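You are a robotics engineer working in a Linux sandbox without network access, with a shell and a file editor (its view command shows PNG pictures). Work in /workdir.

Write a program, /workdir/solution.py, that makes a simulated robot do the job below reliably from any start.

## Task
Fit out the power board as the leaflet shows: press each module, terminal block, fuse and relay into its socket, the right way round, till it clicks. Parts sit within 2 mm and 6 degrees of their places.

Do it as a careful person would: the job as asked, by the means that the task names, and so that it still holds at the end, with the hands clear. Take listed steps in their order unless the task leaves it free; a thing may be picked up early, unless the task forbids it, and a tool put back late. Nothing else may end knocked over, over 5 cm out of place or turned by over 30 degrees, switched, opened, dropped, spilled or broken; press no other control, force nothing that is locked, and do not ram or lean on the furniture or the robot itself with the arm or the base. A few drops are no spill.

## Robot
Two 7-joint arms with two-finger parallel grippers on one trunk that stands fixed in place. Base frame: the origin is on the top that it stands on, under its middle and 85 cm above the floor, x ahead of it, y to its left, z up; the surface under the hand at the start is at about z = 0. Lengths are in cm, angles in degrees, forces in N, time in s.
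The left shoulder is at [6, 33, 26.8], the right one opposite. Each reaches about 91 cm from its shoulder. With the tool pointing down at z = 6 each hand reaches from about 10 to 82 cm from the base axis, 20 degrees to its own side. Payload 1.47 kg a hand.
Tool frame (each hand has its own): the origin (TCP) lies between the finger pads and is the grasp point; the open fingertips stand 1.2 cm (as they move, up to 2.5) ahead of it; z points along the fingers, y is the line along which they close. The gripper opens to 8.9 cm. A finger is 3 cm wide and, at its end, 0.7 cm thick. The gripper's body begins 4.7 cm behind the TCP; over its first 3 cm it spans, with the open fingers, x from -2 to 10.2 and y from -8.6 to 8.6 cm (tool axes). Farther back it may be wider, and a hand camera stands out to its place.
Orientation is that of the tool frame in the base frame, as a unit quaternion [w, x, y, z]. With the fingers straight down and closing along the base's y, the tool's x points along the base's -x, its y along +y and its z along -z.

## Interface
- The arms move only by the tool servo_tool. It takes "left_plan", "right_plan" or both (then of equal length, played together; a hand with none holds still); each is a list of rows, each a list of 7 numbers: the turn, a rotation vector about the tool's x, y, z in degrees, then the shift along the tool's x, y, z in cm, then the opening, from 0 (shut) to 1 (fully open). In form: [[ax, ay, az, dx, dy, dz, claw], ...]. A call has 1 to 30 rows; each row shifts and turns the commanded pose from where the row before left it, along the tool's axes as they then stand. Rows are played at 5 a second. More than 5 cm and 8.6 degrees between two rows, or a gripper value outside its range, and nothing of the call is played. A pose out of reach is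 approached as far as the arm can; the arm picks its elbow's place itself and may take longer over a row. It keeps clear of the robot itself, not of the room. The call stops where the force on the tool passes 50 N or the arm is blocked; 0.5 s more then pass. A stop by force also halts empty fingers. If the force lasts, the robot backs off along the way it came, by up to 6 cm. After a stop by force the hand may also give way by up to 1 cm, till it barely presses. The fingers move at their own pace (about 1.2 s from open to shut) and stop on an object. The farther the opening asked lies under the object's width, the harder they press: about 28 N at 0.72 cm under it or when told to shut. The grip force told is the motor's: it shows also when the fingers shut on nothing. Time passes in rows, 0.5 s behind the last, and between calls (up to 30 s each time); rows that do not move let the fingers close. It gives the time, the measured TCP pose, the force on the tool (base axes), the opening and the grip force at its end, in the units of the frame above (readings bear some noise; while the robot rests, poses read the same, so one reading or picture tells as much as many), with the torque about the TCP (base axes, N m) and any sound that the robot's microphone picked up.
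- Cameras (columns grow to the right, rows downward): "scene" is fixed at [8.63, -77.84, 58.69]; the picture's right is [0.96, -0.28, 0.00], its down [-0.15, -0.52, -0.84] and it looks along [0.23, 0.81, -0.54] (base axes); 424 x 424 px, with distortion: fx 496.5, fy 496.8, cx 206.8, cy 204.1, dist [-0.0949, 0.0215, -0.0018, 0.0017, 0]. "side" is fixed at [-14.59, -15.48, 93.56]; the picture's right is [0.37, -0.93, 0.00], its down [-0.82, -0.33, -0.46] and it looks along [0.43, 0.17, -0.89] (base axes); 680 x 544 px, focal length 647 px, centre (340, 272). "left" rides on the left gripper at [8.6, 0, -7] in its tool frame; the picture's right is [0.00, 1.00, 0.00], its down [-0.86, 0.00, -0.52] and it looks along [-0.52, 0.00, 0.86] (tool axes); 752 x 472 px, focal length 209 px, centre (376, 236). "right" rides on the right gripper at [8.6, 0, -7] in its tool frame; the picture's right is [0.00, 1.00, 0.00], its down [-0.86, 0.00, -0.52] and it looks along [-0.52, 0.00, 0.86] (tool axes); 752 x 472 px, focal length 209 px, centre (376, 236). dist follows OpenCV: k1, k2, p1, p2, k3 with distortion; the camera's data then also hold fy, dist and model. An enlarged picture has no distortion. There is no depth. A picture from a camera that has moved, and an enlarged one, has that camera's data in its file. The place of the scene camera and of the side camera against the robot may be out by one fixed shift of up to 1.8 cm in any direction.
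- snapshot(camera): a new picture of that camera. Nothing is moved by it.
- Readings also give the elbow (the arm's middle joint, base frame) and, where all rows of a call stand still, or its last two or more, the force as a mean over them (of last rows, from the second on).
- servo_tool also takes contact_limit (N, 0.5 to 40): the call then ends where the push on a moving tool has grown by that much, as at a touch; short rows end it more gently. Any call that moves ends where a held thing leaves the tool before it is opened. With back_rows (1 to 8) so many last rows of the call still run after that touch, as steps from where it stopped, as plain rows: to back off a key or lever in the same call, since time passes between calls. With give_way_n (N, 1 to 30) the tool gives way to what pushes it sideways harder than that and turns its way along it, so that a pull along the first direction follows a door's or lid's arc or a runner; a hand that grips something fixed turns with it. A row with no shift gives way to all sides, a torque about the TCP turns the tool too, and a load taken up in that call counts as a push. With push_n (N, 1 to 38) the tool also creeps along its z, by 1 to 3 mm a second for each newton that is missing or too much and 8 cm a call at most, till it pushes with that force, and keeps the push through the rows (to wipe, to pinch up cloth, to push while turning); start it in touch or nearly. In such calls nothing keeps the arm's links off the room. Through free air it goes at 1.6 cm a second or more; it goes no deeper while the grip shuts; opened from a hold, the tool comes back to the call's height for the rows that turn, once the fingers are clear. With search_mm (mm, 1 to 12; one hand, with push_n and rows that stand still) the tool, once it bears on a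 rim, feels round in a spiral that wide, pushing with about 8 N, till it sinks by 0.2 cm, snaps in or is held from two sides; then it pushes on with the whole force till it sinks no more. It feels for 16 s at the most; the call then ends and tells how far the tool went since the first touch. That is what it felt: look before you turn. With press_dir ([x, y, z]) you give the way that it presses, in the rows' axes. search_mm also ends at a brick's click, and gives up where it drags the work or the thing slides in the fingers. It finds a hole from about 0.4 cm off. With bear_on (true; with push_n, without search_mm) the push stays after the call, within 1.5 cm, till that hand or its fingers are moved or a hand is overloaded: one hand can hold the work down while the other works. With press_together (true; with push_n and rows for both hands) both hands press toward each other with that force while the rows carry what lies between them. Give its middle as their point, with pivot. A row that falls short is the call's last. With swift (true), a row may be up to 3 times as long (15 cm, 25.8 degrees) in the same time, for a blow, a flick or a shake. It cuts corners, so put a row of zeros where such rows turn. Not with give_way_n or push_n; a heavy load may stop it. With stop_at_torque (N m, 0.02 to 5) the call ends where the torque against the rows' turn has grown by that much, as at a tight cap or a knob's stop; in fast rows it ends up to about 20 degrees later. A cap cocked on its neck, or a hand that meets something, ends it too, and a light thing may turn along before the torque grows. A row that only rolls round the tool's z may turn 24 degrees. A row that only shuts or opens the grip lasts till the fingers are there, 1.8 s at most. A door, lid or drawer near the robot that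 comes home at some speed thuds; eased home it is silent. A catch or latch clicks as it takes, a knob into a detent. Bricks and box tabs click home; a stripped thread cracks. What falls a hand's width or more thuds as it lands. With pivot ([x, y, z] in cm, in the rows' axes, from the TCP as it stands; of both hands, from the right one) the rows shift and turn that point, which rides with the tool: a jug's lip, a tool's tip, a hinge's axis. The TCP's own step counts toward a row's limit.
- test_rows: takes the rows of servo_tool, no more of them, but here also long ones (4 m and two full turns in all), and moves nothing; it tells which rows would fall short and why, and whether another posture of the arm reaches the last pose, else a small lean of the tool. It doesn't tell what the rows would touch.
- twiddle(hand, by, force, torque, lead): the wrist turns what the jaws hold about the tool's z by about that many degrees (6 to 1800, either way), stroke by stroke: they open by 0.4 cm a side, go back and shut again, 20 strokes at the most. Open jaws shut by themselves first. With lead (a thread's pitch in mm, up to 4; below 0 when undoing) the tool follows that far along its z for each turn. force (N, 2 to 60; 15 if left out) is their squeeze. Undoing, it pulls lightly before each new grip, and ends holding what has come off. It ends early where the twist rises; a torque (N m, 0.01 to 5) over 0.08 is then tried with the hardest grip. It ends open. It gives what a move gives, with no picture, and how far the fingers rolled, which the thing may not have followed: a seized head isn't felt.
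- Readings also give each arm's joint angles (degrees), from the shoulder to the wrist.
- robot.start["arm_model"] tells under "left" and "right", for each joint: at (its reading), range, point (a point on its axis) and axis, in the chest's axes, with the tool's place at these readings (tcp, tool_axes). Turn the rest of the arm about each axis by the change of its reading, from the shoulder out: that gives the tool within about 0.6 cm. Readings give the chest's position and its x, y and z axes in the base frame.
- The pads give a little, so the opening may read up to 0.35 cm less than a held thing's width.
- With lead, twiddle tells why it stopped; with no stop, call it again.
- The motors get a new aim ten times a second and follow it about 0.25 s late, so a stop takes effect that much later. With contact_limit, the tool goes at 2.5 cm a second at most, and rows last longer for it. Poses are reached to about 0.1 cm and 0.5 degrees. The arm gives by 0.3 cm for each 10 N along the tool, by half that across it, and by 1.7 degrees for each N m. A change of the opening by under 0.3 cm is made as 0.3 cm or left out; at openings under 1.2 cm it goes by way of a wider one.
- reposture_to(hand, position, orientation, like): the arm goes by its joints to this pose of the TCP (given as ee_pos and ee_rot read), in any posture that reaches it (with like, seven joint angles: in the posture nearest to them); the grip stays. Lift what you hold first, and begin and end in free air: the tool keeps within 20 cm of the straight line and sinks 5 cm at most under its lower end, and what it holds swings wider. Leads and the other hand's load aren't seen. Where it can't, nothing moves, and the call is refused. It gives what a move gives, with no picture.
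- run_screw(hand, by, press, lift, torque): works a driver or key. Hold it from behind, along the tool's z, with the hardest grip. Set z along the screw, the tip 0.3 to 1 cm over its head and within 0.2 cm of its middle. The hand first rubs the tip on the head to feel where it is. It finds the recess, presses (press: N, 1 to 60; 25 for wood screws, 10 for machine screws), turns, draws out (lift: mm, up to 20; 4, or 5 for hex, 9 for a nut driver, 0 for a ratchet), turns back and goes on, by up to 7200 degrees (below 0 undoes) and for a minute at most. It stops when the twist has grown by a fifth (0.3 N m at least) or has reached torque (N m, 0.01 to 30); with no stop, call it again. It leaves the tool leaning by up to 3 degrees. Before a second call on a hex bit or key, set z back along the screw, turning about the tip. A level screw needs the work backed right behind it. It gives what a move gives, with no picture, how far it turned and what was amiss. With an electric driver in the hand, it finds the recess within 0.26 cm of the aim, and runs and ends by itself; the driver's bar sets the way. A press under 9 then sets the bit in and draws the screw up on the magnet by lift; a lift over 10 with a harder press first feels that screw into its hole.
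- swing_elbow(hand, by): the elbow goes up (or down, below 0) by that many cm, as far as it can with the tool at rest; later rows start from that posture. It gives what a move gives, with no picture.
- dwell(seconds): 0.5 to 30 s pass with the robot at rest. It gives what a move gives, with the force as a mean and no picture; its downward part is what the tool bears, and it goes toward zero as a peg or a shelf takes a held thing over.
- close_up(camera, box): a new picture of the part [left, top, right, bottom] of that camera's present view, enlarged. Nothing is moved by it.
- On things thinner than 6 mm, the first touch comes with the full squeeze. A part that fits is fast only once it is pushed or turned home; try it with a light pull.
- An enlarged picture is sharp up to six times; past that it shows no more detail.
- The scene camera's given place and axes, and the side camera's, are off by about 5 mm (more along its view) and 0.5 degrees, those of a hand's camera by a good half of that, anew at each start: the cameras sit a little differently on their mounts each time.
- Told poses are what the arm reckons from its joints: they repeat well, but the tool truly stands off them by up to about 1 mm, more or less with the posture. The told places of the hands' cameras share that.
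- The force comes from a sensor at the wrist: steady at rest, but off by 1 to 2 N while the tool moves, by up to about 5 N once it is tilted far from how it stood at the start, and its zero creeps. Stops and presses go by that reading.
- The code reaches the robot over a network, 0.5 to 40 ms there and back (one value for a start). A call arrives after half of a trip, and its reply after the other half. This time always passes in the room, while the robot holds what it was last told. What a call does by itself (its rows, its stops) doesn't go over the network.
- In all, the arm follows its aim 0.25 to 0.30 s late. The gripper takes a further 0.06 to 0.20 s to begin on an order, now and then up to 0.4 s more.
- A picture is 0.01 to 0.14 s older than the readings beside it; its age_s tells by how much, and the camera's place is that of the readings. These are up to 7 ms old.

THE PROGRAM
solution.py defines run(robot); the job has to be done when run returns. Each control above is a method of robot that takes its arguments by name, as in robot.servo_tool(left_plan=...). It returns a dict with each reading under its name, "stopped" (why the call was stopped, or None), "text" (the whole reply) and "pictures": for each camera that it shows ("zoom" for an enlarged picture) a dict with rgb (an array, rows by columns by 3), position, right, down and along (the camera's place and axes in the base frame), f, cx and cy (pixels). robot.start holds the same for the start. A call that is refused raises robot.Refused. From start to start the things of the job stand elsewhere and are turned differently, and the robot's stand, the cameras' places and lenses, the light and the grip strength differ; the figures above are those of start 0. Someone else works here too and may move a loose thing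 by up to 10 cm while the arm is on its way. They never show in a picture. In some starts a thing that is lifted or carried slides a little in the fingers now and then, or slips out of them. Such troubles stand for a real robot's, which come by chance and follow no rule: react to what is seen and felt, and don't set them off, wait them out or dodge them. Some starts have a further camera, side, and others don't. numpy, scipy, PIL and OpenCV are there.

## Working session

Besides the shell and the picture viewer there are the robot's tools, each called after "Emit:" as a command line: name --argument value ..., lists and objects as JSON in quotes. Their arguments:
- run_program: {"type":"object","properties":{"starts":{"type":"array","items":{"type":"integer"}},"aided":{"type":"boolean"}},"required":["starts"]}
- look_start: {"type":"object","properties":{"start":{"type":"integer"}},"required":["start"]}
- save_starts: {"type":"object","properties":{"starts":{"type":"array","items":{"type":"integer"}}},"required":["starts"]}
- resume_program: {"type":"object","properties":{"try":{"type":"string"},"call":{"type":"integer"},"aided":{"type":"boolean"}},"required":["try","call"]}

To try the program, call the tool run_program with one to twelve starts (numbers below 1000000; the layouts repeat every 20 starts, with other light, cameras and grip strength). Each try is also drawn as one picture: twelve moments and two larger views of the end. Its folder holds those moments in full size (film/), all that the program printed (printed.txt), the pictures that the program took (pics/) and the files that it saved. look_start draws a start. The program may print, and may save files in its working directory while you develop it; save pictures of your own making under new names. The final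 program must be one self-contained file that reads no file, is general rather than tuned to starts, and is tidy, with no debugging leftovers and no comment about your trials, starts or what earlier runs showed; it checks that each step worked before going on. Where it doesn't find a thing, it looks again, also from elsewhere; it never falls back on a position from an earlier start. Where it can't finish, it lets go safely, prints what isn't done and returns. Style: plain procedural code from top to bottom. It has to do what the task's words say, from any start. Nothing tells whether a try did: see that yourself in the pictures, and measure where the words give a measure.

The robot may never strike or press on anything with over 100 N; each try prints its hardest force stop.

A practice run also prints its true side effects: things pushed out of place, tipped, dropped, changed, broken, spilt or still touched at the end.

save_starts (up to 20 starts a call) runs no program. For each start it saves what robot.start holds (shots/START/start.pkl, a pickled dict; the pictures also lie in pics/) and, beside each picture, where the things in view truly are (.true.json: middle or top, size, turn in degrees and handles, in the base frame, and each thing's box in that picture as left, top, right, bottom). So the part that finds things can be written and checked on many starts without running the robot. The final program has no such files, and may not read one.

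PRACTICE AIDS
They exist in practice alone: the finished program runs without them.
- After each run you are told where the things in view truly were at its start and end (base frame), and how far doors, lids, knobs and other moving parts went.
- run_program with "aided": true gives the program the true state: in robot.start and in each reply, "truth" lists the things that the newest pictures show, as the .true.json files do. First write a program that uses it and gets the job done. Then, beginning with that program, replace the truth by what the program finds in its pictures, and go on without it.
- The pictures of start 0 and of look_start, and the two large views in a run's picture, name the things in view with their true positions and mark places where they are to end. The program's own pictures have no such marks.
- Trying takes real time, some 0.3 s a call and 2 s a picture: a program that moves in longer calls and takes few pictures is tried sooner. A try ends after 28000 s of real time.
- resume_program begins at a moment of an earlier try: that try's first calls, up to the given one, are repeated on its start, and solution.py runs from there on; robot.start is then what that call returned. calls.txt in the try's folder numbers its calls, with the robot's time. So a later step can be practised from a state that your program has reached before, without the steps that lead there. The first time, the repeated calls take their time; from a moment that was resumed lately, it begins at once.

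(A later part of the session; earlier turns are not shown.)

```bash
cd /workdir; cat src/a_head.py src/d_arm.py src/e_space.py
```

```text
"""Fits out the power board in the leaflet's order: modules, terminal blocks, fuses, relays.

Lengths are in cm and angles in degrees. A pose is a 4 x 4 matrix.
"""
import functools
import itertools
from types import SimpleNamespace as Record

import cv2
import numpy as np
from scipy.ndimage import minimum_filter1d
from scipy.optimize import least_squares
from scipy.spatial import ConvexHull
from scipy.spatial.transform import Rotation


# ---------------------------------------------------------------- poses

def pose(rot=np.eye(3), pos=(0, 0, 0)):
    T = np.eye(4)
    T[:3, :3], T[:3, 3] = rot, pos
    return T


def shift(x=0.0, y=0.0, z=0.0):
    return pose(pos=(x, y, z))


def turn(x=0.0, y=0.0, z=0.0):
    return pose(Rotation.from_rotvec([x, y, z], degrees=True).as_matrix())


def inverse(T):
    return pose(T[:3, :3].T, -T[:3, :3].T @ T[:3, 3])


def carry(T, points):
    return np.asarray(points, float) @ T[:3, :3].T + T[:3, 3]


def turn_vector(rot):
    return Rotation.from_matrix(rot).as_rotvec(degrees=True)


def unit(v):
    return v / (np.linalg.norm(v, axis=-1, keepdims=True) + 1e-12)


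def apart(A, B):
    """Distance and angle between two poses."""
    return np.linalg.norm(A[:3, 3] - B[:3, 3]), np.linalg.norm(turn_vector(A[:3, :3].T @ B[:3, :3]))




# ---------------------------------------------------------------- the arms' geometry

DOWN = turn(y=180)
UPPER_ARM, FOREARM, WRIST_TO_TOOL = np.array([5.25, 0, 29.3]), np.array([-7.75, 0, 34.25]), np.array([-7.6, 0, 24.67])
JOINT_LOW = np.array([-175, -116, -175, -3, -175, -95, -175.0])
JOINT_HIGH = np.array([175, 118, 175, 181, 175, 178, 175.0])


def about_y(angles):
    c, s, o = np.cos(np.radians(angles)), np.sin(np.radians(angles)), np.zeros(np.shape(angles))
    return np.stack([c, o, s, o, o + 1, o, -s, o, c], -1).reshape(np.shape(angles) + (3, 3))


def about_z(angles):
    c, s, o = np.cos(np.radians(angles)), np.sin(np.radians(angles)), np.zeros(np.shape(angles))
    return np.stack([c, -s, o, s, c, o, o, o, o + 1], -1).reshape(np.shape(angles) + (3, 3))


def arctan(y, x):
    return np.degrees(np.arctan2(y, x))


def link_frames(arm, postures):
    """Axes and origins of the seven links for each posture; the last pair is the tool's."""
    q = np.atleast_2d(postures) * arm.signs
    axes = [about_z(q[:, 0])]
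    for k in range(1, 7):
        axes.append(axes[-1] @ (about_y if k % 2 else about_z)(q[:, k]))
    axes[6] = axes[6] * [-1, -1, 1]
    shoulder = np.broadcast_to(arm.shoulder, (len(q), 3))
    elbow = shoulder + axes[2] @ UPPER_ARM
    wrist = elbow + axes[3] @ FOREARM
    return axes, [shoulder, shoulder, elbow, elbow, wrist, wrist, wrist + axes[5] @ WRIST_TO_TOOL]


def tool_at(arm, posture):
    axes, origins = link_frames(arm, posture)
    return pose(axes[6][0], origins[6][0])


def true_tool(arm, told, joints, zero):
    """Where the tool stands if each joint is off its reading by zero."""
    return tool_at(arm, joints + zero) @ inverse(tool_at(arm, joints)) @ told


def postures_for(arm, T, last_joint=np.arange(-172, 173, 4.0)):
    """All postures that put the tool at T, solved in closed form for each setting of the last joint."""
    hand_axes = (T[:3, :3] * [-1, -1, 1]) @ about_z(-last_joint)
    wrist = T[:3, 3] - arm.shoulder - hand_axes @ WRIST_TO_TOOL
    upper, fore = np.linalg.norm(UPPER_ARM), np.linalg.norm(FOREARM)
    bend = ((wrist ** 2).sum(1) - upper ** 2 - fore ** 2) / (2 * upper * fore)
    elbow = np.degrees(np.arccos(np.clip(bend, -1, 1))) + arctan(*UPPER_ARM[::2]) - arctan(*FOREARM[::2])
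    lean = arctan(*(UPPER_ARM + about_y(elbow) @ FOREARM).T[::2])
    line, hinge = unit(wrist), hand_axes[:, :, 1]
    along = (line * hinge).sum(1)
    swivel = -along / (np.tan(np.radians(elbow - lean)) * np.sqrt(1 - along ** 2) + 1e-9)
    across = unit(hinge - along[:, None] * line)
    possible = (abs(bend) < 0.97) & (abs(swivel) < 1)
    found = []
    for way in (1, -1):
        side = swivel[:, None] * across + way * np.sqrt(np.maximum(1 - swivel ** 2, 0))[:, None] * np.cross(line, across)
        A = np.stack([side, np.cross(line, side), line], -1) @ about_y(-lean)
        B = (A @ about_y(elbow)).transpose(0, 2, 1) @ hand_axes
        for sign in (1, -1):
            found.append(np.stack([arctan(sign * A[:, 1, 2], sign * A[:, 0, 2]), sign * arctan(np.hypot(A[:, 0, 2], A[:, 1, 2]), A[:, 2, 2]),
                                   arctan(sign * A[:, 2, 1], -sign * A[:, 2, 0]), elbow, arctan(-B[:, 0, 1], B[:, 1, 1]),
                                   arctan(-B[:, 2, 0], B[:, 2, 2]), last_joint], 1)[possible])
    found = np.concatenate(found) * arm.signs
    return found[((found > JOINT_LOW + 4) & (found < JOINT_HIGH - 4)).all(1)]


# ---------------------------------------------------------------- what must not be bumped

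TABLE, MAT_TOP, FOAM_TOP = -2.08, -1.18, -0.18
WIDEST = 8.89
LOOSE_PARTS_HEIGHT = 4.8


def solids_of(blocks, T=np.eye(4)):
    """Rounded boxes, one in a row: axes, middle, half sizes of the core, and the radius around the core."""
    return placed(T, np.array([[*np.eye(3).ravel(), *np.add(b.high, b.low) / 2,
                                *np.maximum(np.subtract(b.high, b.low) / 2 - b.bevel, 0), b.bevel] for b in blocks]))


def placed(T, solids):
    axes = T[:3, :3] @ solids[:, :9].reshape(-1, 3, 3)
    return np.c_[axes.reshape(-1, 9), carry(T, solids[:, 9:12]), solids[:, 12:]]


def balls_of(blocks, spacing):
    """Balls (x, y, z, radius) spread over the surfaces of rounded boxes."""
    balls = []
    for row in solids_of(blocks):
        counts = np.ceil(2 * row[12:15] / spacing).astype(int) + 1
        grid = np.array(list(itertools.product(*(np.linspace(-1, 1, n) for n in counts))))
        grid = grid[abs(grid).max(1) == 1]
        balls.append(np.c_[row[9:12] + grid * row[12:15], np.full(len(grid), row[15])])
    return np.concatenate(balls)


def moved(T, balls):
    return np.c_[carry(T, balls[:, :3]), balls[:, 3]]


def gaps(balls, solids, within=4.0):
    """How far each ball is from the nearest solid, as long as that is less than within."""
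    def distances(points, some):
        axes = some[:, :9].reshape(-1, 3, 3)
        local = (points @ axes.transpose(1, 0, 2).reshape(3, -1)).reshape(len(points), -1, 3)
        out = abs(local - np.einsum("nj,njk->nk", some[:, 9:12], axes)) - some[:, 12:15]
        x, y, z = np.maximum(out, 0).transpose(2, 0, 1)
        return np.sqrt(x * x + y * y + z * z) + np.minimum(np.maximum(np.maximum(out[..., 0], out[..., 1]), out[..., 2]), 0) - some[:, 15]

    flat = balls.reshape(-1, 4)
    middle = (flat[:, :3].min(0) + flat[:, :3].max(0)) / 2
    spread = (np.linalg.norm(flat[:, :3] - middle, axis=1) + flat[:, 3]).max()
    near = solids[distances(middle[None], solids)[0] < spread + within]
    if not len(near):
        return np.full(balls.shape[:-1], within)
    return np.minimum(distances(flat[:, :3], near).min(1) - flat[:, 3], within).reshape(balls.shape[:-1])


def fingertip(opening):
    """How far the fingertips stand ahead of the tool's origin."""
    return np.sqrt(5.5 ** 2 - (opening / 2 - 0.9) ** 2) - 2.97


def finger_blocks(opening):
    tip, blocks = fingertip(opening), []
    for side in (1, -1):
        inner = side * opening / 2
        blocks += [block(1.6, (inner, inner + side * 0.72), (tip - 4.3, tip), "black"),
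                   block(0.9, (inner + side * 0.5, inner + side * 1.4), (tip - 4.3, tip - 0.65), "black")]
    return blocks


def palm_blocks(opening):
    tip = fingertip(opening)
    blocks = [block(2.7, 5.2, (-8, -4.4), "white", 1.0), block(3.6, 5.3, (-15, -7), "white", 1.5), block((-5.3, -3), 1.8, (-15, -8.3), "black")]
    for side in (1, -1):
        inner = side * opening / 2
        blocks += [block(1.55, (inner, inner + side * 2.2), (tip - 7.2, tip - 3.7), "black", 0.4),
                   block(1.2, (inner + side, inner + side * 4.9), (-8, tip - 5.3), "black", 0.6)]
    return blocks


CAMERA_BLOCKS = [block((6.3, 10.2), 2.3, (-10.7, -6.7), "black", 0.5), block((3, 7.5), 1.0, (-13.5, -9), "black", 1.0)]
LINK_BALLS = np.array([  # link, place in its frame, radius
    (0, 0, 0, -22, 5), (0, 0, 0, -16, 5), (0, 0, 0, -10, 5), (0, 0, 0, -5, 5.5), (0, 0, 0, 0, 6), (1, 0, 6.5, 0, 6), (1, 0, 5, 8, 5.5),
    (1, 0, 1, 15, 5), (2, -4, 0, -9, 5), (2, 0, 3, 0, 5.5), (3, 0, -4, 0, 5.5), (3, -4, -3, 6, 5), (3, -7.75, 0, 12, 4.5),
    (3, -7.75, 0, 19, 4.5), (4, 0, -3, -9, 4.5), (4, 0, -6, -4, 4.3), (4, 0, -6, 0, 4.3), (5, 0, 1.5, 0, 4.3), (5, -4, 0, 0, 4.5),
    (5, -7.6, 0, 1, 4.5), (5, -7.6, 0, 6, 4.3), (6, 0, 2, -11.5, 4), (6, 0, -2, -11.5, 4), (6, 0, 2.7, -6.5, 3), (6, 0, -2.7, -6.5, 3),
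    (6, 8.3, 0, -8.7, 3), (6, -4, 0, -11, 2.5), (6, 0, 0, -0.5, 2.8)])
LINKS = LINK_BALLS[:, 0].astype(int)
MAY_MEET = (LINKS[:, None] - LINKS[None, :] >= 3) & ((LINKS[None, :] < 2) | (LINKS[:, None] == 6))


@functools.lru_cache(maxsize=None)
def hand_shape(opening):
    fingers, rest = finger_blocks(opening), palm_blocks(opening) + CAMERA_BLOCKS
    return Record(solids=solids_of(fingers + rest), body=balls_of(rest, 1.6), coarse=balls_of(fingers + rest, 4.4), tips=balls_of(fingers, 0.55),
                  model=build_model(fingers + palm_blocks(opening), 99))


def arm_balls(arm, postures):
    axes, origins = link_frames(arm, postures)
    centres = np.stack([origins[int(row[0])] + axes[int(row[0])] @ row[1:4] for row in LINK_BALLS], 1)
    return np.concatenate([centres, np.broadcast_to(LINK_BALLS[:, 4:], centres.shape[:2] + (1,))], -1)


def arm_solids(arm, posture, opening):
    """An arm as an obstacle for the other one, with the berth that the robot itself wants between them."""
    balls = arm_balls(arm, posture)[0][LINKS < 6]
    links = np.c_[np.tile(np.eye(3).ravel(), (len(balls), 1)), balls[:, :3], np.zeros((len(balls), 3)), balls[:, 3] + 2]
    return np.concatenate([links, placed(tool_at(arm, posture), hand_shape(round(opening, 1)).solids)])


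def arm_gaps(arm, postures, solids):
    """For each posture how far the arm stays from the solids and from itself."""
    balls = arm_balls(arm, postures)
    a, b = np.nonzero(MAY_MEET)
    own = np.linalg.norm(balls[:, a, :3] - balls[:, b, :3], axis=-1) - balls[:, a, 3] - balls[:, b, 3]
    return np.minimum(gaps(balls[:, (LINKS > 0) & (LINKS < 6)], solids).min(1), own.min(1))


def stand_solids(arms):
    """The post between the arms, and the flanges under them."""
    blocks = [block(4.7, 4.7, (-5, 14.7), None, 4.7), block((-10, 8), 3.2, (10, 13.5), None)]
    post = solids_of([block(2.4, 2.4, (-3, 80), None, 2.4)], shift(z=12) @ turn(y=-12))
    flanges = [solids_of([block(6.1, 2.6, (0, 1.2), None)], shift(*arm.shoulder[:2]) @ turn(z=angle))
               for arm in arms for angle in range(0, 180, 45)]
    columns = [solids_of([block(4.7, 4.7, (-5, 19), None, 4.7)], shift(*arm.shoulder[:2])) for arm in arms]
    return np.concatenate([solids_of(blocks), post] + flanges + columns)


def bench_solids(site, board):
    """The table and what is set up on it about the site (mat, fuse foam, leaflet, bench tools, drawers, shelf), and the board in its brackets."""
    blocks = [block(150, 150, (TABLE - 9, TABLE), None), block(9.1, 25, (TABLE - 9, MAT_TOP), None),
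              block(about(-4.8, 0.8), about(17.8, 6.3), (TABLE, FOAM_TOP), None),
              block((-7, 4.5), (36, 42), (TABLE, 2.2), None), block((-1.4, 3.6), (36.4, 42), (0, 4.1), None),
              block((-7, 4.5), (42, 51), (TABLE, 5), None), block((-15, 50), (51, 100), (TABLE, 12), None),
              block((29, 70), 150, (TABLE, 120), None), block((19, 70), (35, 150), (TABLE, 120), None)]
    leaflet = solids_of([block((0, 15), (-21.5, 23.5), (0, 30.2), None)], site @ shift(10.3, 0, TABLE) @ turn(y=26))
    mounted = [block(6.0, 9.3, (TABLE, 0), None), block((-5.0, -3.6), (-7.4, -5.0), (0, 1.2), None)]
    mounted += [block((x * 4.8, x * 6.5), (y * 8.1, y * 9.8), (TABLE, 0.4), None) for x in (1, -1) for y in (1, -1)]
    mounted += [b for b in board_blocks() if b.high[2] - b.low[2] > 0.5]
    return np.concatenate([solids_of(blocks, site), leaflet, solids_of(mounted, board)])
```

```bash
cd /workdir; cat src/f_move.py
```

```text
# ---------------------------------------------------------------- moving

NOMINAL_MOUNT = shift(8.6, 0, -7.03) @ turn(y=-31.165) @ turn(z=90)
REST = np.array([10, -42, -42, 129, -27, 87, 0.0])
TRAVEL_GAP = 1.5


class Setback(Exception):
    """A step did not work out; the part is looked for and tried again."""


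def set_up(robot):
    """The record of all that is known about the robot and the bench."""
    cell = Record(robot=robot, now=robot.start, arms=[], site=None, board=None, board_lost=True, parts=parts_list(), loose=[], failed=[],
                  random=np.random.default_rng(0), bench=solids_of([block(150, 150, (-9, 15), None), block((36, 150), 150, (-9, 22), None)]))
    for name, side in (("right", -1), ("left", 1)):
        model = robot.start["arm_model"][name]
        arm = Record(name=name, side=side, shoulder=np.add(model["point"][1], robot.start["chest position"]),
                     signs=np.array([round(model["axis"][0][2]), 1] * 4)[:7], opening=WIDEST, asked=WIDEST, load=None,
                     mount=NOMINAL_MOUNT, zero=np.zeros(7), white=np.ones(3))
        arm.aim, arm.at_rest = reckoned(cell, arm), arm_solids(arm, REST, WIDEST)
        arm.eye_bias = told_tool(robot.start["pictures"][name])[:3, 3] - arm.aim[:3, 3]
        cell.arms.append(arm)
    cell.arms[0].other, cell.arms[1].other = cell.arms[::-1]
    cell.stand = stand_solids(cell.arms)
    return cell


def reading(cell, arm, name):
    return np.array(cell.now[f"{arm.name}_{name}"], float)


def reckoned(cell, arm):
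    """The tool's pose as the arm reckons it."""
    w, x, y, z = reading(cell, arm, "ee_rot")
    return pose(Rotation.from_quat([x, y, z, w]).as_matrix(), reading(cell, arm, "ee_pos"))


def tool(cell, arm):
    return true_tool(arm, reckoned(cell, arm), reading(cell, arm, "joint angles"), arm.zero)


def aim(cell, arm):
    """Where the tool was last sent."""
    return tool(cell, arm) @ inverse(reckoned(cell, arm)) @ arm.aim


def told_tool(picture):
    """The tool's pose that goes with the place told for a hand camera."""
    axes = Rotation.from_matrix(np.array([picture["right"], picture["down"], picture["along"]]).T).as_matrix()
    return pose(axes, picture["position"]) @ inverse(NOMINAL_MOUNT)


def note_loss(cell, arm):
    if "left the tool" in (cell.now["stopped"] or ""):
        arm.load = None


def glide(cell, arm, goal, step=4.0, **options):
    """Takes the tool straight to goal. Returns why it stopped short, or None."""
    start, goal = arm.aim, reckoned(cell, arm) @ inverse(tool(cell, arm)) @ goal
    way, twist = goal[:3, 3] - start[:3, 3], turn_vector(start[:3, :3].T @ goal[:3, :3])
    count = int(np.clip(np.ceil(max(np.linalg.norm(way) / step, np.linalg.norm(twist) / 8)), 1, 30))
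    rows = [[*twist / count, *way / count @ (start @ turn(*twist * k / count))[:3, :3], arm.asked / WIDEST] for k in range(count)]
    cell.now = cell.robot.servo_tool(**{arm.name + "_plan": np.array(rows).tolist()}, **options)
    stopped = cell.now["stopped"] or ("out of reach" if "out of reach" in cell.now["text"] else None)
    arm.aim = reckoned(cell, arm) if stopped else goal
    note_loss(cell, arm)
    if stopped and "on the row's line" in stopped:
        share = np.clip((arm.aim[:3, 3] - start[:3, 3]) @ way / (way @ way + 1e-9), 0, 1)
        arm.aim = shift(*way * share) @ start @ turn(*twist * share)
    if apart(arm.aim, reckoned(cell, arm))[0] > 0.3 and np.linalg.norm(reading(cell, arm, "wrist_force")) < 3:
        arm.aim = reckoned(cell, arm)
    return stopped


def move(cell, arm, goal, step=4.0, **options):
    stopped = glide(cell, arm, goal, step, **options)
    if stopped:
        raise Setback(f"the {arm.name} hand did not get where it was sent: {stopped}")


def set_fingers(cell, arm, opening):
    """Opens or shuts the fingers and returns the width at which they came to rest."""
    arm.asked = float(np.clip(opening, 0, WIDEST))
    cell.now = cell.robot.servo_tool(**{arm.name + "_plan": [[0, 0, 0, 0, 0, 0, arm.asked / WIDEST]]})
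    arm.opening = max(float(reading(cell, arm, "opening")), 0.0)
    return arm.opening


def settle(cell, seconds=0.5):
    cell.now = cell.robot.dwell(seconds=seconds)


def fixed_solids(cell):
    return np.concatenate([cell.bench] + [placed(cell.board @ part.seat, part.kind.solids) for part in cell.parts if part.fitted])


def surroundings(cell, arm, with_other=True):
    """The solids that a travelling arm has to stay clear of."""
    solids = [fixed_solids(cell), cell.stand, solids_of([block(150, 150, (-9, LOOSE_PARTS_HEIGHT), None)])]
    if with_other:
        solids.append(arm_solids(arm.other, reading(cell, arm.other, "joint angles"), arm.other.opening))
        solids.append(solids_of([block(r, r, r, None, r) for r in load_balls(arm.other)[:, 3]],
                                tool(cell, arm.other) @ shift(*load_balls(arm.other)[0, :3])))
    return np.concatenate(solids)


def load_balls(arm):
    """A ball around what the hand holds, in the tool's frame."""
    if arm.load is None:
        return np.zeros((1, 4))
    return np.array([[*carry(arm.load.in_hand, arm.load.kind.middle), arm.load.kind.radius]])


def travel_balls(arm):
    return np.concatenate([hand_shape(round(arm.opening, 1)).coarse, load_balls(arm)])


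def awkwardness(arm, postures):
    """Counts against an elbow that is low, folded or stretched, a wrist turned over and joints near their ends."""
    elbow_height = link_frames(arm, postures)[1][2][:, 2] - arm.shoulder[2]
    spare = np.minimum(postures - JOINT_LOW, JOINT_HIGH - postures)
    return (0.25 * np.maximum(0, 24 - elbow_height) + 0.15 * np.maximum(0, 22 - spare).sum(1)
            + 0.04 * np.maximum(0, abs(postures[:, [0, 2, 4]]) - 85).sum(1)
            + 0.2 * np.maximum(0, 60 - postures[:, 3]) + np.maximum(0, postures[:, 3] - 138) * np.where(postures[:, 5] < 20, 0.5, 0.2))


def effort(arm, postures, near):
    change = abs(postures - near) * [1, 1, 1, 1, 1, 1, 0.5]
    return awkwardness(arm, postures) + 0.012 * change.sum(1) + 0.015 * change.max(1, initial=0)


def free_postures(arm, T, solids, near):
    """The postures for T that keep the arm clear, the best first, and what each costs when coming from near."""
    postures = postures_for(arm, T)
    if len(postures):
        clearance = arm_gaps(arm, postures, solids)
        postures, clearance = postures[clearance > TRAVEL_GAP], clearance[clearance > TRAVEL_GAP]
    if not len(postures):
        return np.zeros((0, 7)), np.zeros(0)
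    cost = effort(arm, postures, near) + 0.6 * (4 - clearance)
    return postures[cost.argsort()], np.sort(cost)


def way_gap(arm, start, end, solids, ceiling=np.inf):
    """The least clearance while the joints go straight from start to end; none if the tool rises over the ceiling."""
    postures = np.linspace(start, end, int(abs(end - start).sum() / 12) + 3)
    axes, origins = link_frames(arm, postures)
    if origins[6][:, 2].max() > ceiling:
        return -1.0
    balls = travel_balls(arm)
    centres = origins[6][:, None] + balls[:, :3] @ axes[6].transpose(0, 2, 1)
    swept = np.concatenate([centres, np.broadcast_to(balls[:, 3:], centres.shape[:2] + (1,))], -1)
    return min(gaps(swept, solids).min(), arm_gaps(arm, postures, solids).min())


def find_route(cell, arm, start, end, solids):
    """Postures that lead from start to end through free air, or None. A held part is kept low."""
    needed = min(TRAVEL_GAP, way_gap(arm, start, start, solids), way_gap(arm, end, end, solids)) - 0.3
    first, last = tool_at(arm, start)[:3, 3], tool_at(arm, end)[:3, 3]
    ceiling = max(first[2], last[2]) + (5 if arm.load else 25)
    if way_gap(arm, start, end, solids, ceiling) > needed:
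        return [end]
    branches = [[start]], [[end]]
    for attempt in range(400):
        share, scatter = cell.random.uniform(0.1, 0.9), min(3 + attempt / 4, 35)
        via = np.clip(start + share * (end - start) + cell.random.normal(0, scatter, 7), JOINT_LOW + 8, JOINT_HIGH - 8)
        place = first + share * (last - first) + cell.random.normal([0, 0, 2], 2 + scatter / 4)
        on_the_line = postures_for(arm, pose(tool_at(arm, via)[:3, :3], place))
        if attempt % 4 < 3 and len(on_the_line):
            via = on_the_line[abs(on_the_line - via).sum(1).argmin()]
        if way_gap(arm, via, via, solids) < 2.5:
            continue
        links = []
        for grown in branches:
            nearest = grown[:1] + sorted(grown[1:], key=lambda branch: abs(branch[-1] - via).sum())[:2]
            links.append(next((branch for branch in nearest if way_gap(arm, branch[-1], via, solids, ceiling + attempt / 8) > needed), None))
        if all(links):
            return links[0][1:] + [via] + links[1][::-1]
        for grown, link in zip(branches, links):
            if link:
                grown.append(link + [via])
    return None


def legs(arm, start, end):
    """Postures along the straight way of the joints, so close together that the robot has no cause to choose another."""
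    postures = np.linspace(start, end, 13)
    path = link_frames(arm, postures)[1][6]
    strays = np.linalg.norm(path - np.linspace(path[0], path[-1], 13), axis=1).max() > 12
    if strays or path[:, 2].min() < path[[0, -1], 2].min() - 3 or abs(end - start).max() > 150:
        return legs(arm, start, postures[6]) + legs(arm, postures[6], end)
    return [end]


def swing(cell, arm, posture, halvings=4):
    """One leg of a journey. What the robot will not do in one go is done in halves. Returns whether the arm got there."""
    T = tool_at(arm, posture)
    x, y, z, w = Rotation.from_matrix(T[:3, :3]).as_quat().tolist()
    try:
        cell.now = cell.robot.reposture_to(hand=arm.name, position=T[:3, 3].tolist(), orientation=[w, x, y, z], like=posture.tolist())
    except cell.robot.Refused:
        if not halvings:
            return arm.load is not None and not glide(cell, arm, tool_at(arm, posture + arm.zero))
        halfway = (reading(cell, arm, "joint angles") + posture) / 2
        return swing(cell, arm, halfway, halvings - 1) and swing(cell, arm, posture, halvings - 1)
    arm.aim = reckoned(cell, arm) if cell.now["stopped"] else T
    note_loss(cell, arm)
    if cell.now["stopped"]:
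        raise Setback(f"the {arm.name} arm was stopped on its way: {cell.now['stopped']}")
    return True


def travel(cell, arm, posture, solids):
    """Takes the arm to a posture through free air. Returns whether it got there."""
    route = find_route(cell, arm, reading(cell, arm, "joint angles"), posture, solids)
    return route is not None and all(swing(cell, arm, leg) for via in route for leg in legs(arm, reading(cell, arm, "joint angles"), via))


def visit(cell, arm, poses, near=None, worst=40.0, gap=0.3):
    """Travels to the handiest of the poses that leave the hand this gap, in a posture no more awkward than worst. Returns whether it got there."""
    solids, options, tried = surroundings(cell, arm), [], []
    for T in poses:
        if gaps(moved(T, travel_balls(arm)), solids).min() > gap:
            postures, costs = free_postures(arm, T, solids, reading(cell, arm, "joint angles") if near is None else near)
            options += [(cost, q) for cost, q, awkward in zip(costs, postures, awkwardness(arm, postures)) if awkward < worst]
    for _, posture in sorted(options, key=lambda option: option[0]):
        if len(tried) < 5 and all(abs(posture - earlier).max() > 25 for earlier in tried):
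            tried.append(posture)
            if travel(cell, arm, posture - arm.zero, solids):
                return True
    return False


def parked(cell, arm):
    return abs(reading(cell, arm, "joint angles") - REST).max() < 4


def park(cell, arm):
    """Takes a hand out of the way, up and to its own side."""
    if not parked(cell, arm) and not any(travel(cell, arm, REST, surroundings(cell, arm)) for _ in range(3)):
        raise Setback(f"the {arm.name} arm finds no way to its resting place")


# ---------------------------------------------------------------- looking

def look(cell, arm, target, half):
    """A picture by the hand's camera that shows at least half cm to each side of target."""
    wide = cell.robot.start["pictures"][arm.name]
    size = np.array(wide["rgb"].shape[1::-1], float)
    pixel, depth = project(Record(eye=tool(cell, arm) @ arm.mount, f=wide["f"], centre=size / 2), np.asarray(target, float))
    reach = size / 2 / np.clip(size[1] / 2 * depth / (wide["f"] * half), 1.0, 6.0)
    pixel = np.clip(pixel, reach, size - reach)
    picture = cell.robot.close_up(camera=arm.name, box=[*map(float, pixel - reach), *map(float, pixel + reach)])["pictures"]["zoom"]
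    joints = reading(cell, arm, "joint angles")
    T = true_tool(arm, shift(*-arm.eye_bias) @ told_tool(picture), joints, arm.zero)
    return Record(image=cv2.GaussianBlur(picture["rgb"].astype(np.float32), (0, 0), 0.8) / arm.white.astype(np.float32),
                  tool=T, joints=joints, eye=T @ arm.mount, f=picture["f"], centre=np.array([picture["cx"], picture["cy"]]) - 0.5,
                  blockers=[(hand_shape(round(arm.opening, 1)).model, T)], shadowless=False)


def viewing_poses(arm, target, bearing, slant, distance):
    """Tool poses from which the camera sees target past the fingers, looking toward bearing at a slant from the vertical."""
    sight = (turn(z=bearing) @ turn(y=-slant))[:3, :3] @ [0, 0, -1]
    poses = []
    for yaw in range(0, 360, 30):
        upright = turn(z=yaw) @ DOWN
        x, _, z = upright[:3, :3].T @ sight
        axes = (upright @ turn(y=arctan(x, z) - np.clip(arctan(x, z), -26, 6)))[:3, :3]
        poses.append(pose(axes, target - distance * sight - axes @ arm.mount[:3, 3]))
    return poses
```

```bash
cd /workdir; cat src/j_plan.py
```

```text
# ---------------------------------------------------------------- choosing grips

LEANS = (0, 3, -3, 8, -8, 15, -15, 25, -25, 35, -35, 45, -45)


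def reach_along(origins, direction, solids):
    """How far parallel rays get before they meet one of the solids."""
    axes, half = solids[:, :9].reshape(-1, 3, 3), solids[:, 12:15] + solids[:, 15:]
    local = (origins @ axes.transpose(1, 0, 2).reshape(3, -1)).reshape(len(origins), -1, 3) - np.einsum("nj,njk->nk", solids[:, 9:12], axes)
    slope = direction @ axes
    slope = np.where(abs(slope) < 1e-9, 1e-9, slope)
    a, b = (-half - local) / slope, (half - local) / slope
    near, far = np.minimum(a, b).max(-1), np.maximum(a, b).min(-1)
    return np.where((near <= far) & (far > 0), near, np.inf).min(1)


def grips_along(handle, frame, obstacles, play):
    """The best grips on a handle with the tool turned as frame, in the part's frame. Each goes as deep as the obstacles allow."""
    low, high = np.array(handle.low), np.array(handle.high)
    closing = abs(frame[:3, 1]) > 0.5
    width = (high - low)[closing][0]
    spans = [[0.0] if shut else np.linspace(-0.5, 0.5, 17)[1::2] * size for shut, size in zip(closing, high - low)]
    face = np.array(list(itertools.product(*spans))) @ frame[:3, :3]
    frame = pose(frame[:3, :3], (low + high) / 2)
    xs = np.arange(-90, 91) * 0.05

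    def room(lanes, half_width):
        starts = np.array(list(itertools.product(xs, np.outer([1, -1], width / 2 + lanes).ravel(), [-6.0])))
        depths = reach_along(carry(frame, starts), frame[:3, 2], obstacles).reshape(len(xs), -1).min(1) - 6
        return minimum_filter1d(depths, 2 * half_width + 1)

    limit = np.minimum(room(np.linspace(0.05, play + 0.82, 6), 32), room(np.linspace(play + 1, play + 1.5, 3), 20) + 0.55)
    tips = np.minimum(limit, min(face[:, 2].max() + 0.5, face[:, 2].min() + 2.0))
    inside = np.minimum(tips[:, None] - 0.1 - face[:, 2], 1.5 - abs(face[:, 0] - xs[:, None]))
    hold = np.clip(inside / 0.4, 0, 1).mean(1) * np.prod((high - low)[~closing])
    firmness = hold / (hold + 0.12) - 0.01 * abs(xs) - 0.05 * (play < 0.5)
    best = [k for k in np.argsort(-firmness) if firmness[k] > 0.07]
    best = best[:1] + [k for k in best if abs(k - best[0]) > 10][:1]
    return [Record(pose=frame @ shift(xs[k], 0, tips[k] - fingertip(width)), width=width, opening=max(width + 2 * play, 1.3),
                   firmness=firmness[k]) for k in best]


def grips_on(kind, toward, obstacles, leans):
    """Grips that come from about the direction toward; all in the part's frame."""
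    obstacles = np.concatenate([obstacles, kind.solids])
    close = [gaps(np.array([[*kind.middle, 0]]), solid[None], 9)[0] < 7 and solid[15] < 2 for solid in obstacles]
    found = []
    for (axis, handle), lean in itertools.product(kind.handles, leans):
        closing = np.eye(3)[axis]
        if abs(toward @ closing) < 0.7:
            approach = unit(toward - toward @ closing * closing)
            frame = pose(np.array([np.cross(closing, approach), closing, approach]).T) @ turn(y=lean)
            for play in (0.6, 0.25):
                found += grips_along(handle, frame, obstacles[close], play)
    found += [Record(**{**vars(grip), "pose": grip.pose @ turn(z=180)}) for grip in found]
    return sorted(found, key=lambda grip: -grip.firmness + 0.1 * (1 - grip.pose[:3, 2] @ toward))


def solids_around(cell, thing):
    """Everything on the bench but thing. Of what looks like parts, only as many count as are still loose."""
    solids = [fixed_solids(cell)]
    for paint in PAINTS:
        likely = sorted((other for other in cell.loose if other.kind.paint == paint), key=lambda other: -rank(cell, other))
        solids += [placed(other.pose, other.kind.solids) for other in likely[:sum(wanted(cell, kind) for kind in KINDS if kind.paint == paint)]
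                   if other is not thing and rank(cell, other) > 0.7 * other.kind.sure]
    return np.concatenate(solids)


def backed_off(T):
    """The place on the tool's line of approach where it is clear of all that lies on the bench."""
    return T @ shift(z=-7.5 / max(-T[2, 2], 0.6))


def cost_at(cell, arm, T, opening, solids):
    """How awkward it is for an arm to bring its hand in to T, and the posture that it does it in."""
    shape, limits = hand_shape(round(opening, 1)), np.concatenate([solids, cell.stand, arm.other.at_rest])
    postures = postures_for(arm, T)
    postures = postures[awkwardness(arm, postures) < 9]
    if not len(postures) or not len(postures_for(arm, backed_off(T))):
        return np.inf, None
    room = min(gaps(moved(T @ shift(z=-back), shape.body), limits).min() for back in (0, 4, 8))
    if room < 0.4 or gaps(moved(T, shape.tips), cell.stand).min() < 0.3:
        return np.inf, None
    clearance = arm_gaps(arm, postures, limits)
    costs = awkwardness(arm, postures) + np.where(clearance > TRAVEL_GAP, 0.6 * (4 - clearance), np.inf)
    failures = sum(who is arm and np.all(np.less(apart(T, where), (3, 20))) for who, where in cell.failed)
    return costs.min() + 1.5 * max(0, 2 - room) + 6 * failures, postures[costs.argmin()]


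def seats_of(cell, part):
    """The poses in which a part sits right: a fuse goes in either way round."""
    return [cell.board @ part.seat @ turn(z=yaw) for yaw in ((0, 180) if part.kind.either_way else (0,))]


def cost_of_fitting(cell, arm, part, grip):
    return min(cost_at(cell, arm, seat @ grip.pose, grip.opening, fixed_solids(cell))[0] for seat in seats_of(cell, part))


def socket_solids(cell, part):
    """What the fingers meet around a part's socket, in the part's frame."""
    return placed(inverse(cell.board @ part.seat @ shift(z=part.kind.overlap - 0.1)), fixed_solids(cell))


def pickups(cell, thing, grips, count):
    """The handiest ways for either arm to take these grips on a loose part, the best first."""
    solids, found = solids_around(cell, thing), []
    for grip in grips[:600]:
        T = thing.pose @ grip.pose
        if len(found) < count and T[2, 2] < -0.6:
            for arm in cell.arms:
                cost, posture = cost_at(cell, arm, T, grip.opening, solids)
                if cost < np.inf:
                    cost += 4 * (1 + T[2, 2]) - 30 * grip.firmness
                    found.append(Record(arm=arm, grip=grip, posture=posture, cost=cost, taking=None))
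    return sorted(found, key=lambda pickup: pickup.cost)


def plan_direct(cell, part, thing):
    """One hand takes the part so that it can also put it in."""
    obstacles = np.concatenate([placed(inverse(thing.pose), solids_around(cell, thing)), socket_solids(cell, part)])
    grips = grips_on(part.kind, np.array([0, 0, -1.0]), obstacles, (0, 10, -10, 20, -20, 30, -30))
    for grip in grips:
        grip.firmness -= 1.5 * (1 + grip.pose[2, 2])
    options = pickups(cell, thing, sorted([grip for grip in grips if grip.firmness > 0.25], key=lambda grip: -grip.firmness), 16)
    for option in options:
        option.cost += cost_of_fitting(cell, option.arm, part, option.grip)
    return min((option for option in options if option.cost < np.inf), key=lambda option: option.cost, default=None)


def taking_grips(cell, part):
    """The grips with which the second hand takes a part over."""
    below = solids_of([block(9, 9, (-9, part.kind.cut), None)])
    grips = grips_on(part.kind, np.array([0, 0, -1.0]), np.concatenate([socket_solids(cell, part), below]), (0,))
    return [grip for grip in grips if grip.firmness > max(0.4, grips[0].firmness - 0.2) and abs(grip.pose[:2, 3]).max() < 0.1
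            and grip.opening > grip.width + 1]


def finger_space(grip, margin):
    """The room that the fingers need to come in to a grip and to close, in the part's frame."""
    tip, blocks = max(fingertip(grip.width), fingertip(grip.opening)) + margin, []
    for side, (half, thick, back) in itertools.product((1, -1), ((1.6, 0.72, 0), (0.9, 1.4, 0.65))):
        blocks.append(block(half + margin, (side * grip.width / 2, side * (grip.opening / 2 + thick + margin)), (tip - 9, tip - back), None))
    return solids_of(blocks, grip.pose)


def plan_meeting(cell, giver, giving, taking):
    """Where the part is to be held so that both arms get at it, and their postures there."""
    taker, arms, grips = giver.other, (giver, giver.other), (giving, taking)
    shapes = [hand_shape(round(grip.opening, 1)) for grip in grips]
    if min(gaps(moved(grips[k].pose, shapes[k].body), placed(grips[1 - k].pose, shapes[1 - k].solids)).min() for k in (0, 1)) < 0.4:
        return None
    across = unit(taking.pose[:3, 2] - giving.pose[:3, 2]) * giver.side
    up = -taking.pose[:3, 2] - giving.pose[:3, 2] + [1e-3, 2e-3, 0]
    up = unit(up - up @ across * across)
    level = pose(np.array([np.cross(across, up), across, up]))
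    solids, options = surroundings(cell, giver, False), []
    for _ in range(450):
        place = cell.random.uniform((18, -22, 8), (40, 22, 26))
        T = shift(*place) @ turn(z=cell.random.uniform(-50, 50)) @ turn(*cell.random.uniform(-1, 1, 2) * (30, 45)) @ level
        if min(gaps(moved(T @ grip.pose, shape.coarse), solids).min() for grip, shape in zip(grips, shapes)) > 2:
            costs = [awkwardness(arm, postures_for(arm, T @ grip.pose @ shift(z=-3))).min(initial=99) for arm, grip in zip(arms, grips)]
            options.append((sum(costs) + 0.4 * place[2] + 1.5 * on_board(cell, place), T))
    for cost, T in sorted(options, key=lambda option: option[0])[:8]:
        first, _ = free_postures(giver, T @ giving.pose, solids, np.zeros(7))
        if len(first):
            first = first[awkwardness(giver, first).argmin()]
            both = np.concatenate([solids, arm_solids(giver, first, giving.opening)])
            second = [free_postures(taker, T @ taking.pose @ shift(z=-back), both, np.zeros(7))[0] for back in (0, 7)]
            if cost < 27 and all(map(len, second)):
                return Record(pose=T, cost=cost, postures=(first, second[0][awkwardness(taker, second[0]).argmin()]))
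    return None


def plan_handover(cell, part, thing, least_firmness):
    """One hand takes the part by its lower half, and the other takes it from there the right way up."""
    around, down, options = placed(inverse(thing.pose), solids_around(cell, thing)), -thing.pose[2, :3], []
    for taking in taking_grips(cell, part):
        grips = grips_on(part.kind, down, np.concatenate([around, finger_space(taking, 0.07)]), LEANS)
        for option in pickups(cell, thing, [grip for grip in grips if grip.firmness > least_firmness], 12):
            spread = np.degrees(np.arccos(np.clip(option.grip.pose[:3, 2] @ taking.pose[:3, 2], -1, 1)))
            option.cost += cost_of_fitting(cell, option.arm.other, part, taking) - 15 * taking.firmness + 0.08 * max(0, spread - 100)
            option.taking = taking
            options.append(option)
    planned = []
    for option in sorted(options, key=lambda option: option.cost)[:14]:
        option.meeting = option.cost < np.inf and len(planned) < 4 and plan_meeting(cell, option.arm, option.grip, option.taking)
        planned += [option] if option.meeting else []
    return min(planned, key=lambda option: option.cost + option.meeting.cost, default=None)


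def free_spots(cell, near):
    """Level places on the bench with room for the fingers all round; the roomiest and those close to near first."""
    solids, spots = np.concatenate([solids_around(cell, None), cell.stand]), []
    radii = np.arange(0.5, 10.1, 0.5)
    funnel = np.array([[(r * np.cos(a), r * np.sin(a), max(0.3, r - 4.7), 0) for a in np.arange(24) * np.pi / 12] for r in radii])
    places = carry(cell.site, [(x, y, 0) for x in np.arange(-14, 5.0) for y in np.arange(-34, 35.0)])
    places[:, 2] = ground(cell, places)
    for place in places[(places[:, 0] > 17) & ~on_board(cell, places, 2) & (np.linalg.norm((places - near)[:, :2], axis=1) > 4)]:
        around = funnel + [*place, 0]
        level = abs(ground(cell, around[..., :3].reshape(-1, 3)) - place[2]).reshape(len(radii), -1) < 0.05
        room = 0.5 * np.cumprod((gaps(around, solids) > 0.25).all(1) & (level.all(1) | (radii > 3))).sum()
        if room >= 3:
            headroom = gaps(np.array([[*place + [0, 0, 14], 0]]), solids, 11)[0]
            spots.append((np.linalg.norm(place[:2] - near[:2]) - 2.5 * headroom - 25 * np.sqrt(room), place))
    spaced = []
    for _, place in sorted(spots, key=lambda spot: spot[0]):
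        spaced += [place] if all(np.linalg.norm(place - other) > 2.9 for other in spaced) else []
    return spaced


def plan_pinch(cell, thing):
    """A way to lift a part that lies awkwardly: the fingers close level, if need be across its corners."""
    kind, solids, grips = thing.kind, solids_around(cell, thing), []
    solids = solids[[gaps(np.array([[*middle_of(thing), 0]]), solid[None], 9)[0] < 7 and solid[15] < 2 for solid in solids]]
    flattest = thing.pose[:2, abs(thing.pose[2, :3]).argmin()]
    for yaw in arctan(flattest[1], flattest[0]) + np.arange(0, 180, 10):
        level = shift(*carry(thing.pose, kind.body)) @ turn(z=yaw)
        x, y, z = carry(inverse(level) @ thing.pose, kind.corners).T
        handle = block(0.45, (y.min(), y.max()), (z.min(), min(z.max(), 0.3)), None)
        askew = np.degrees(np.arccos(min(abs(level[:3, 1] @ thing.pose[:3, :3]).max(), 1)))
        for lean, play in itertools.product(LEANS, (0.6, 0.25)):
            for grip in grips_along(handle, DOWN @ turn(y=lean), placed(inverse(level), solids), play):
                firmness = grip.firmness - 0.006 * askew
                grips += [Record(**{**vars(grip), "pose": inverse(thing.pose) @ level @ grip.pose @ turn(z=flip), "firmness": firmness})
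                          for flip in (0, 180) if grip.firmness > 0.2]
    return next(iter(pickups(cell, thing, sorted(grips, key=lambda grip: -grip.firmness), 16)), None)
```

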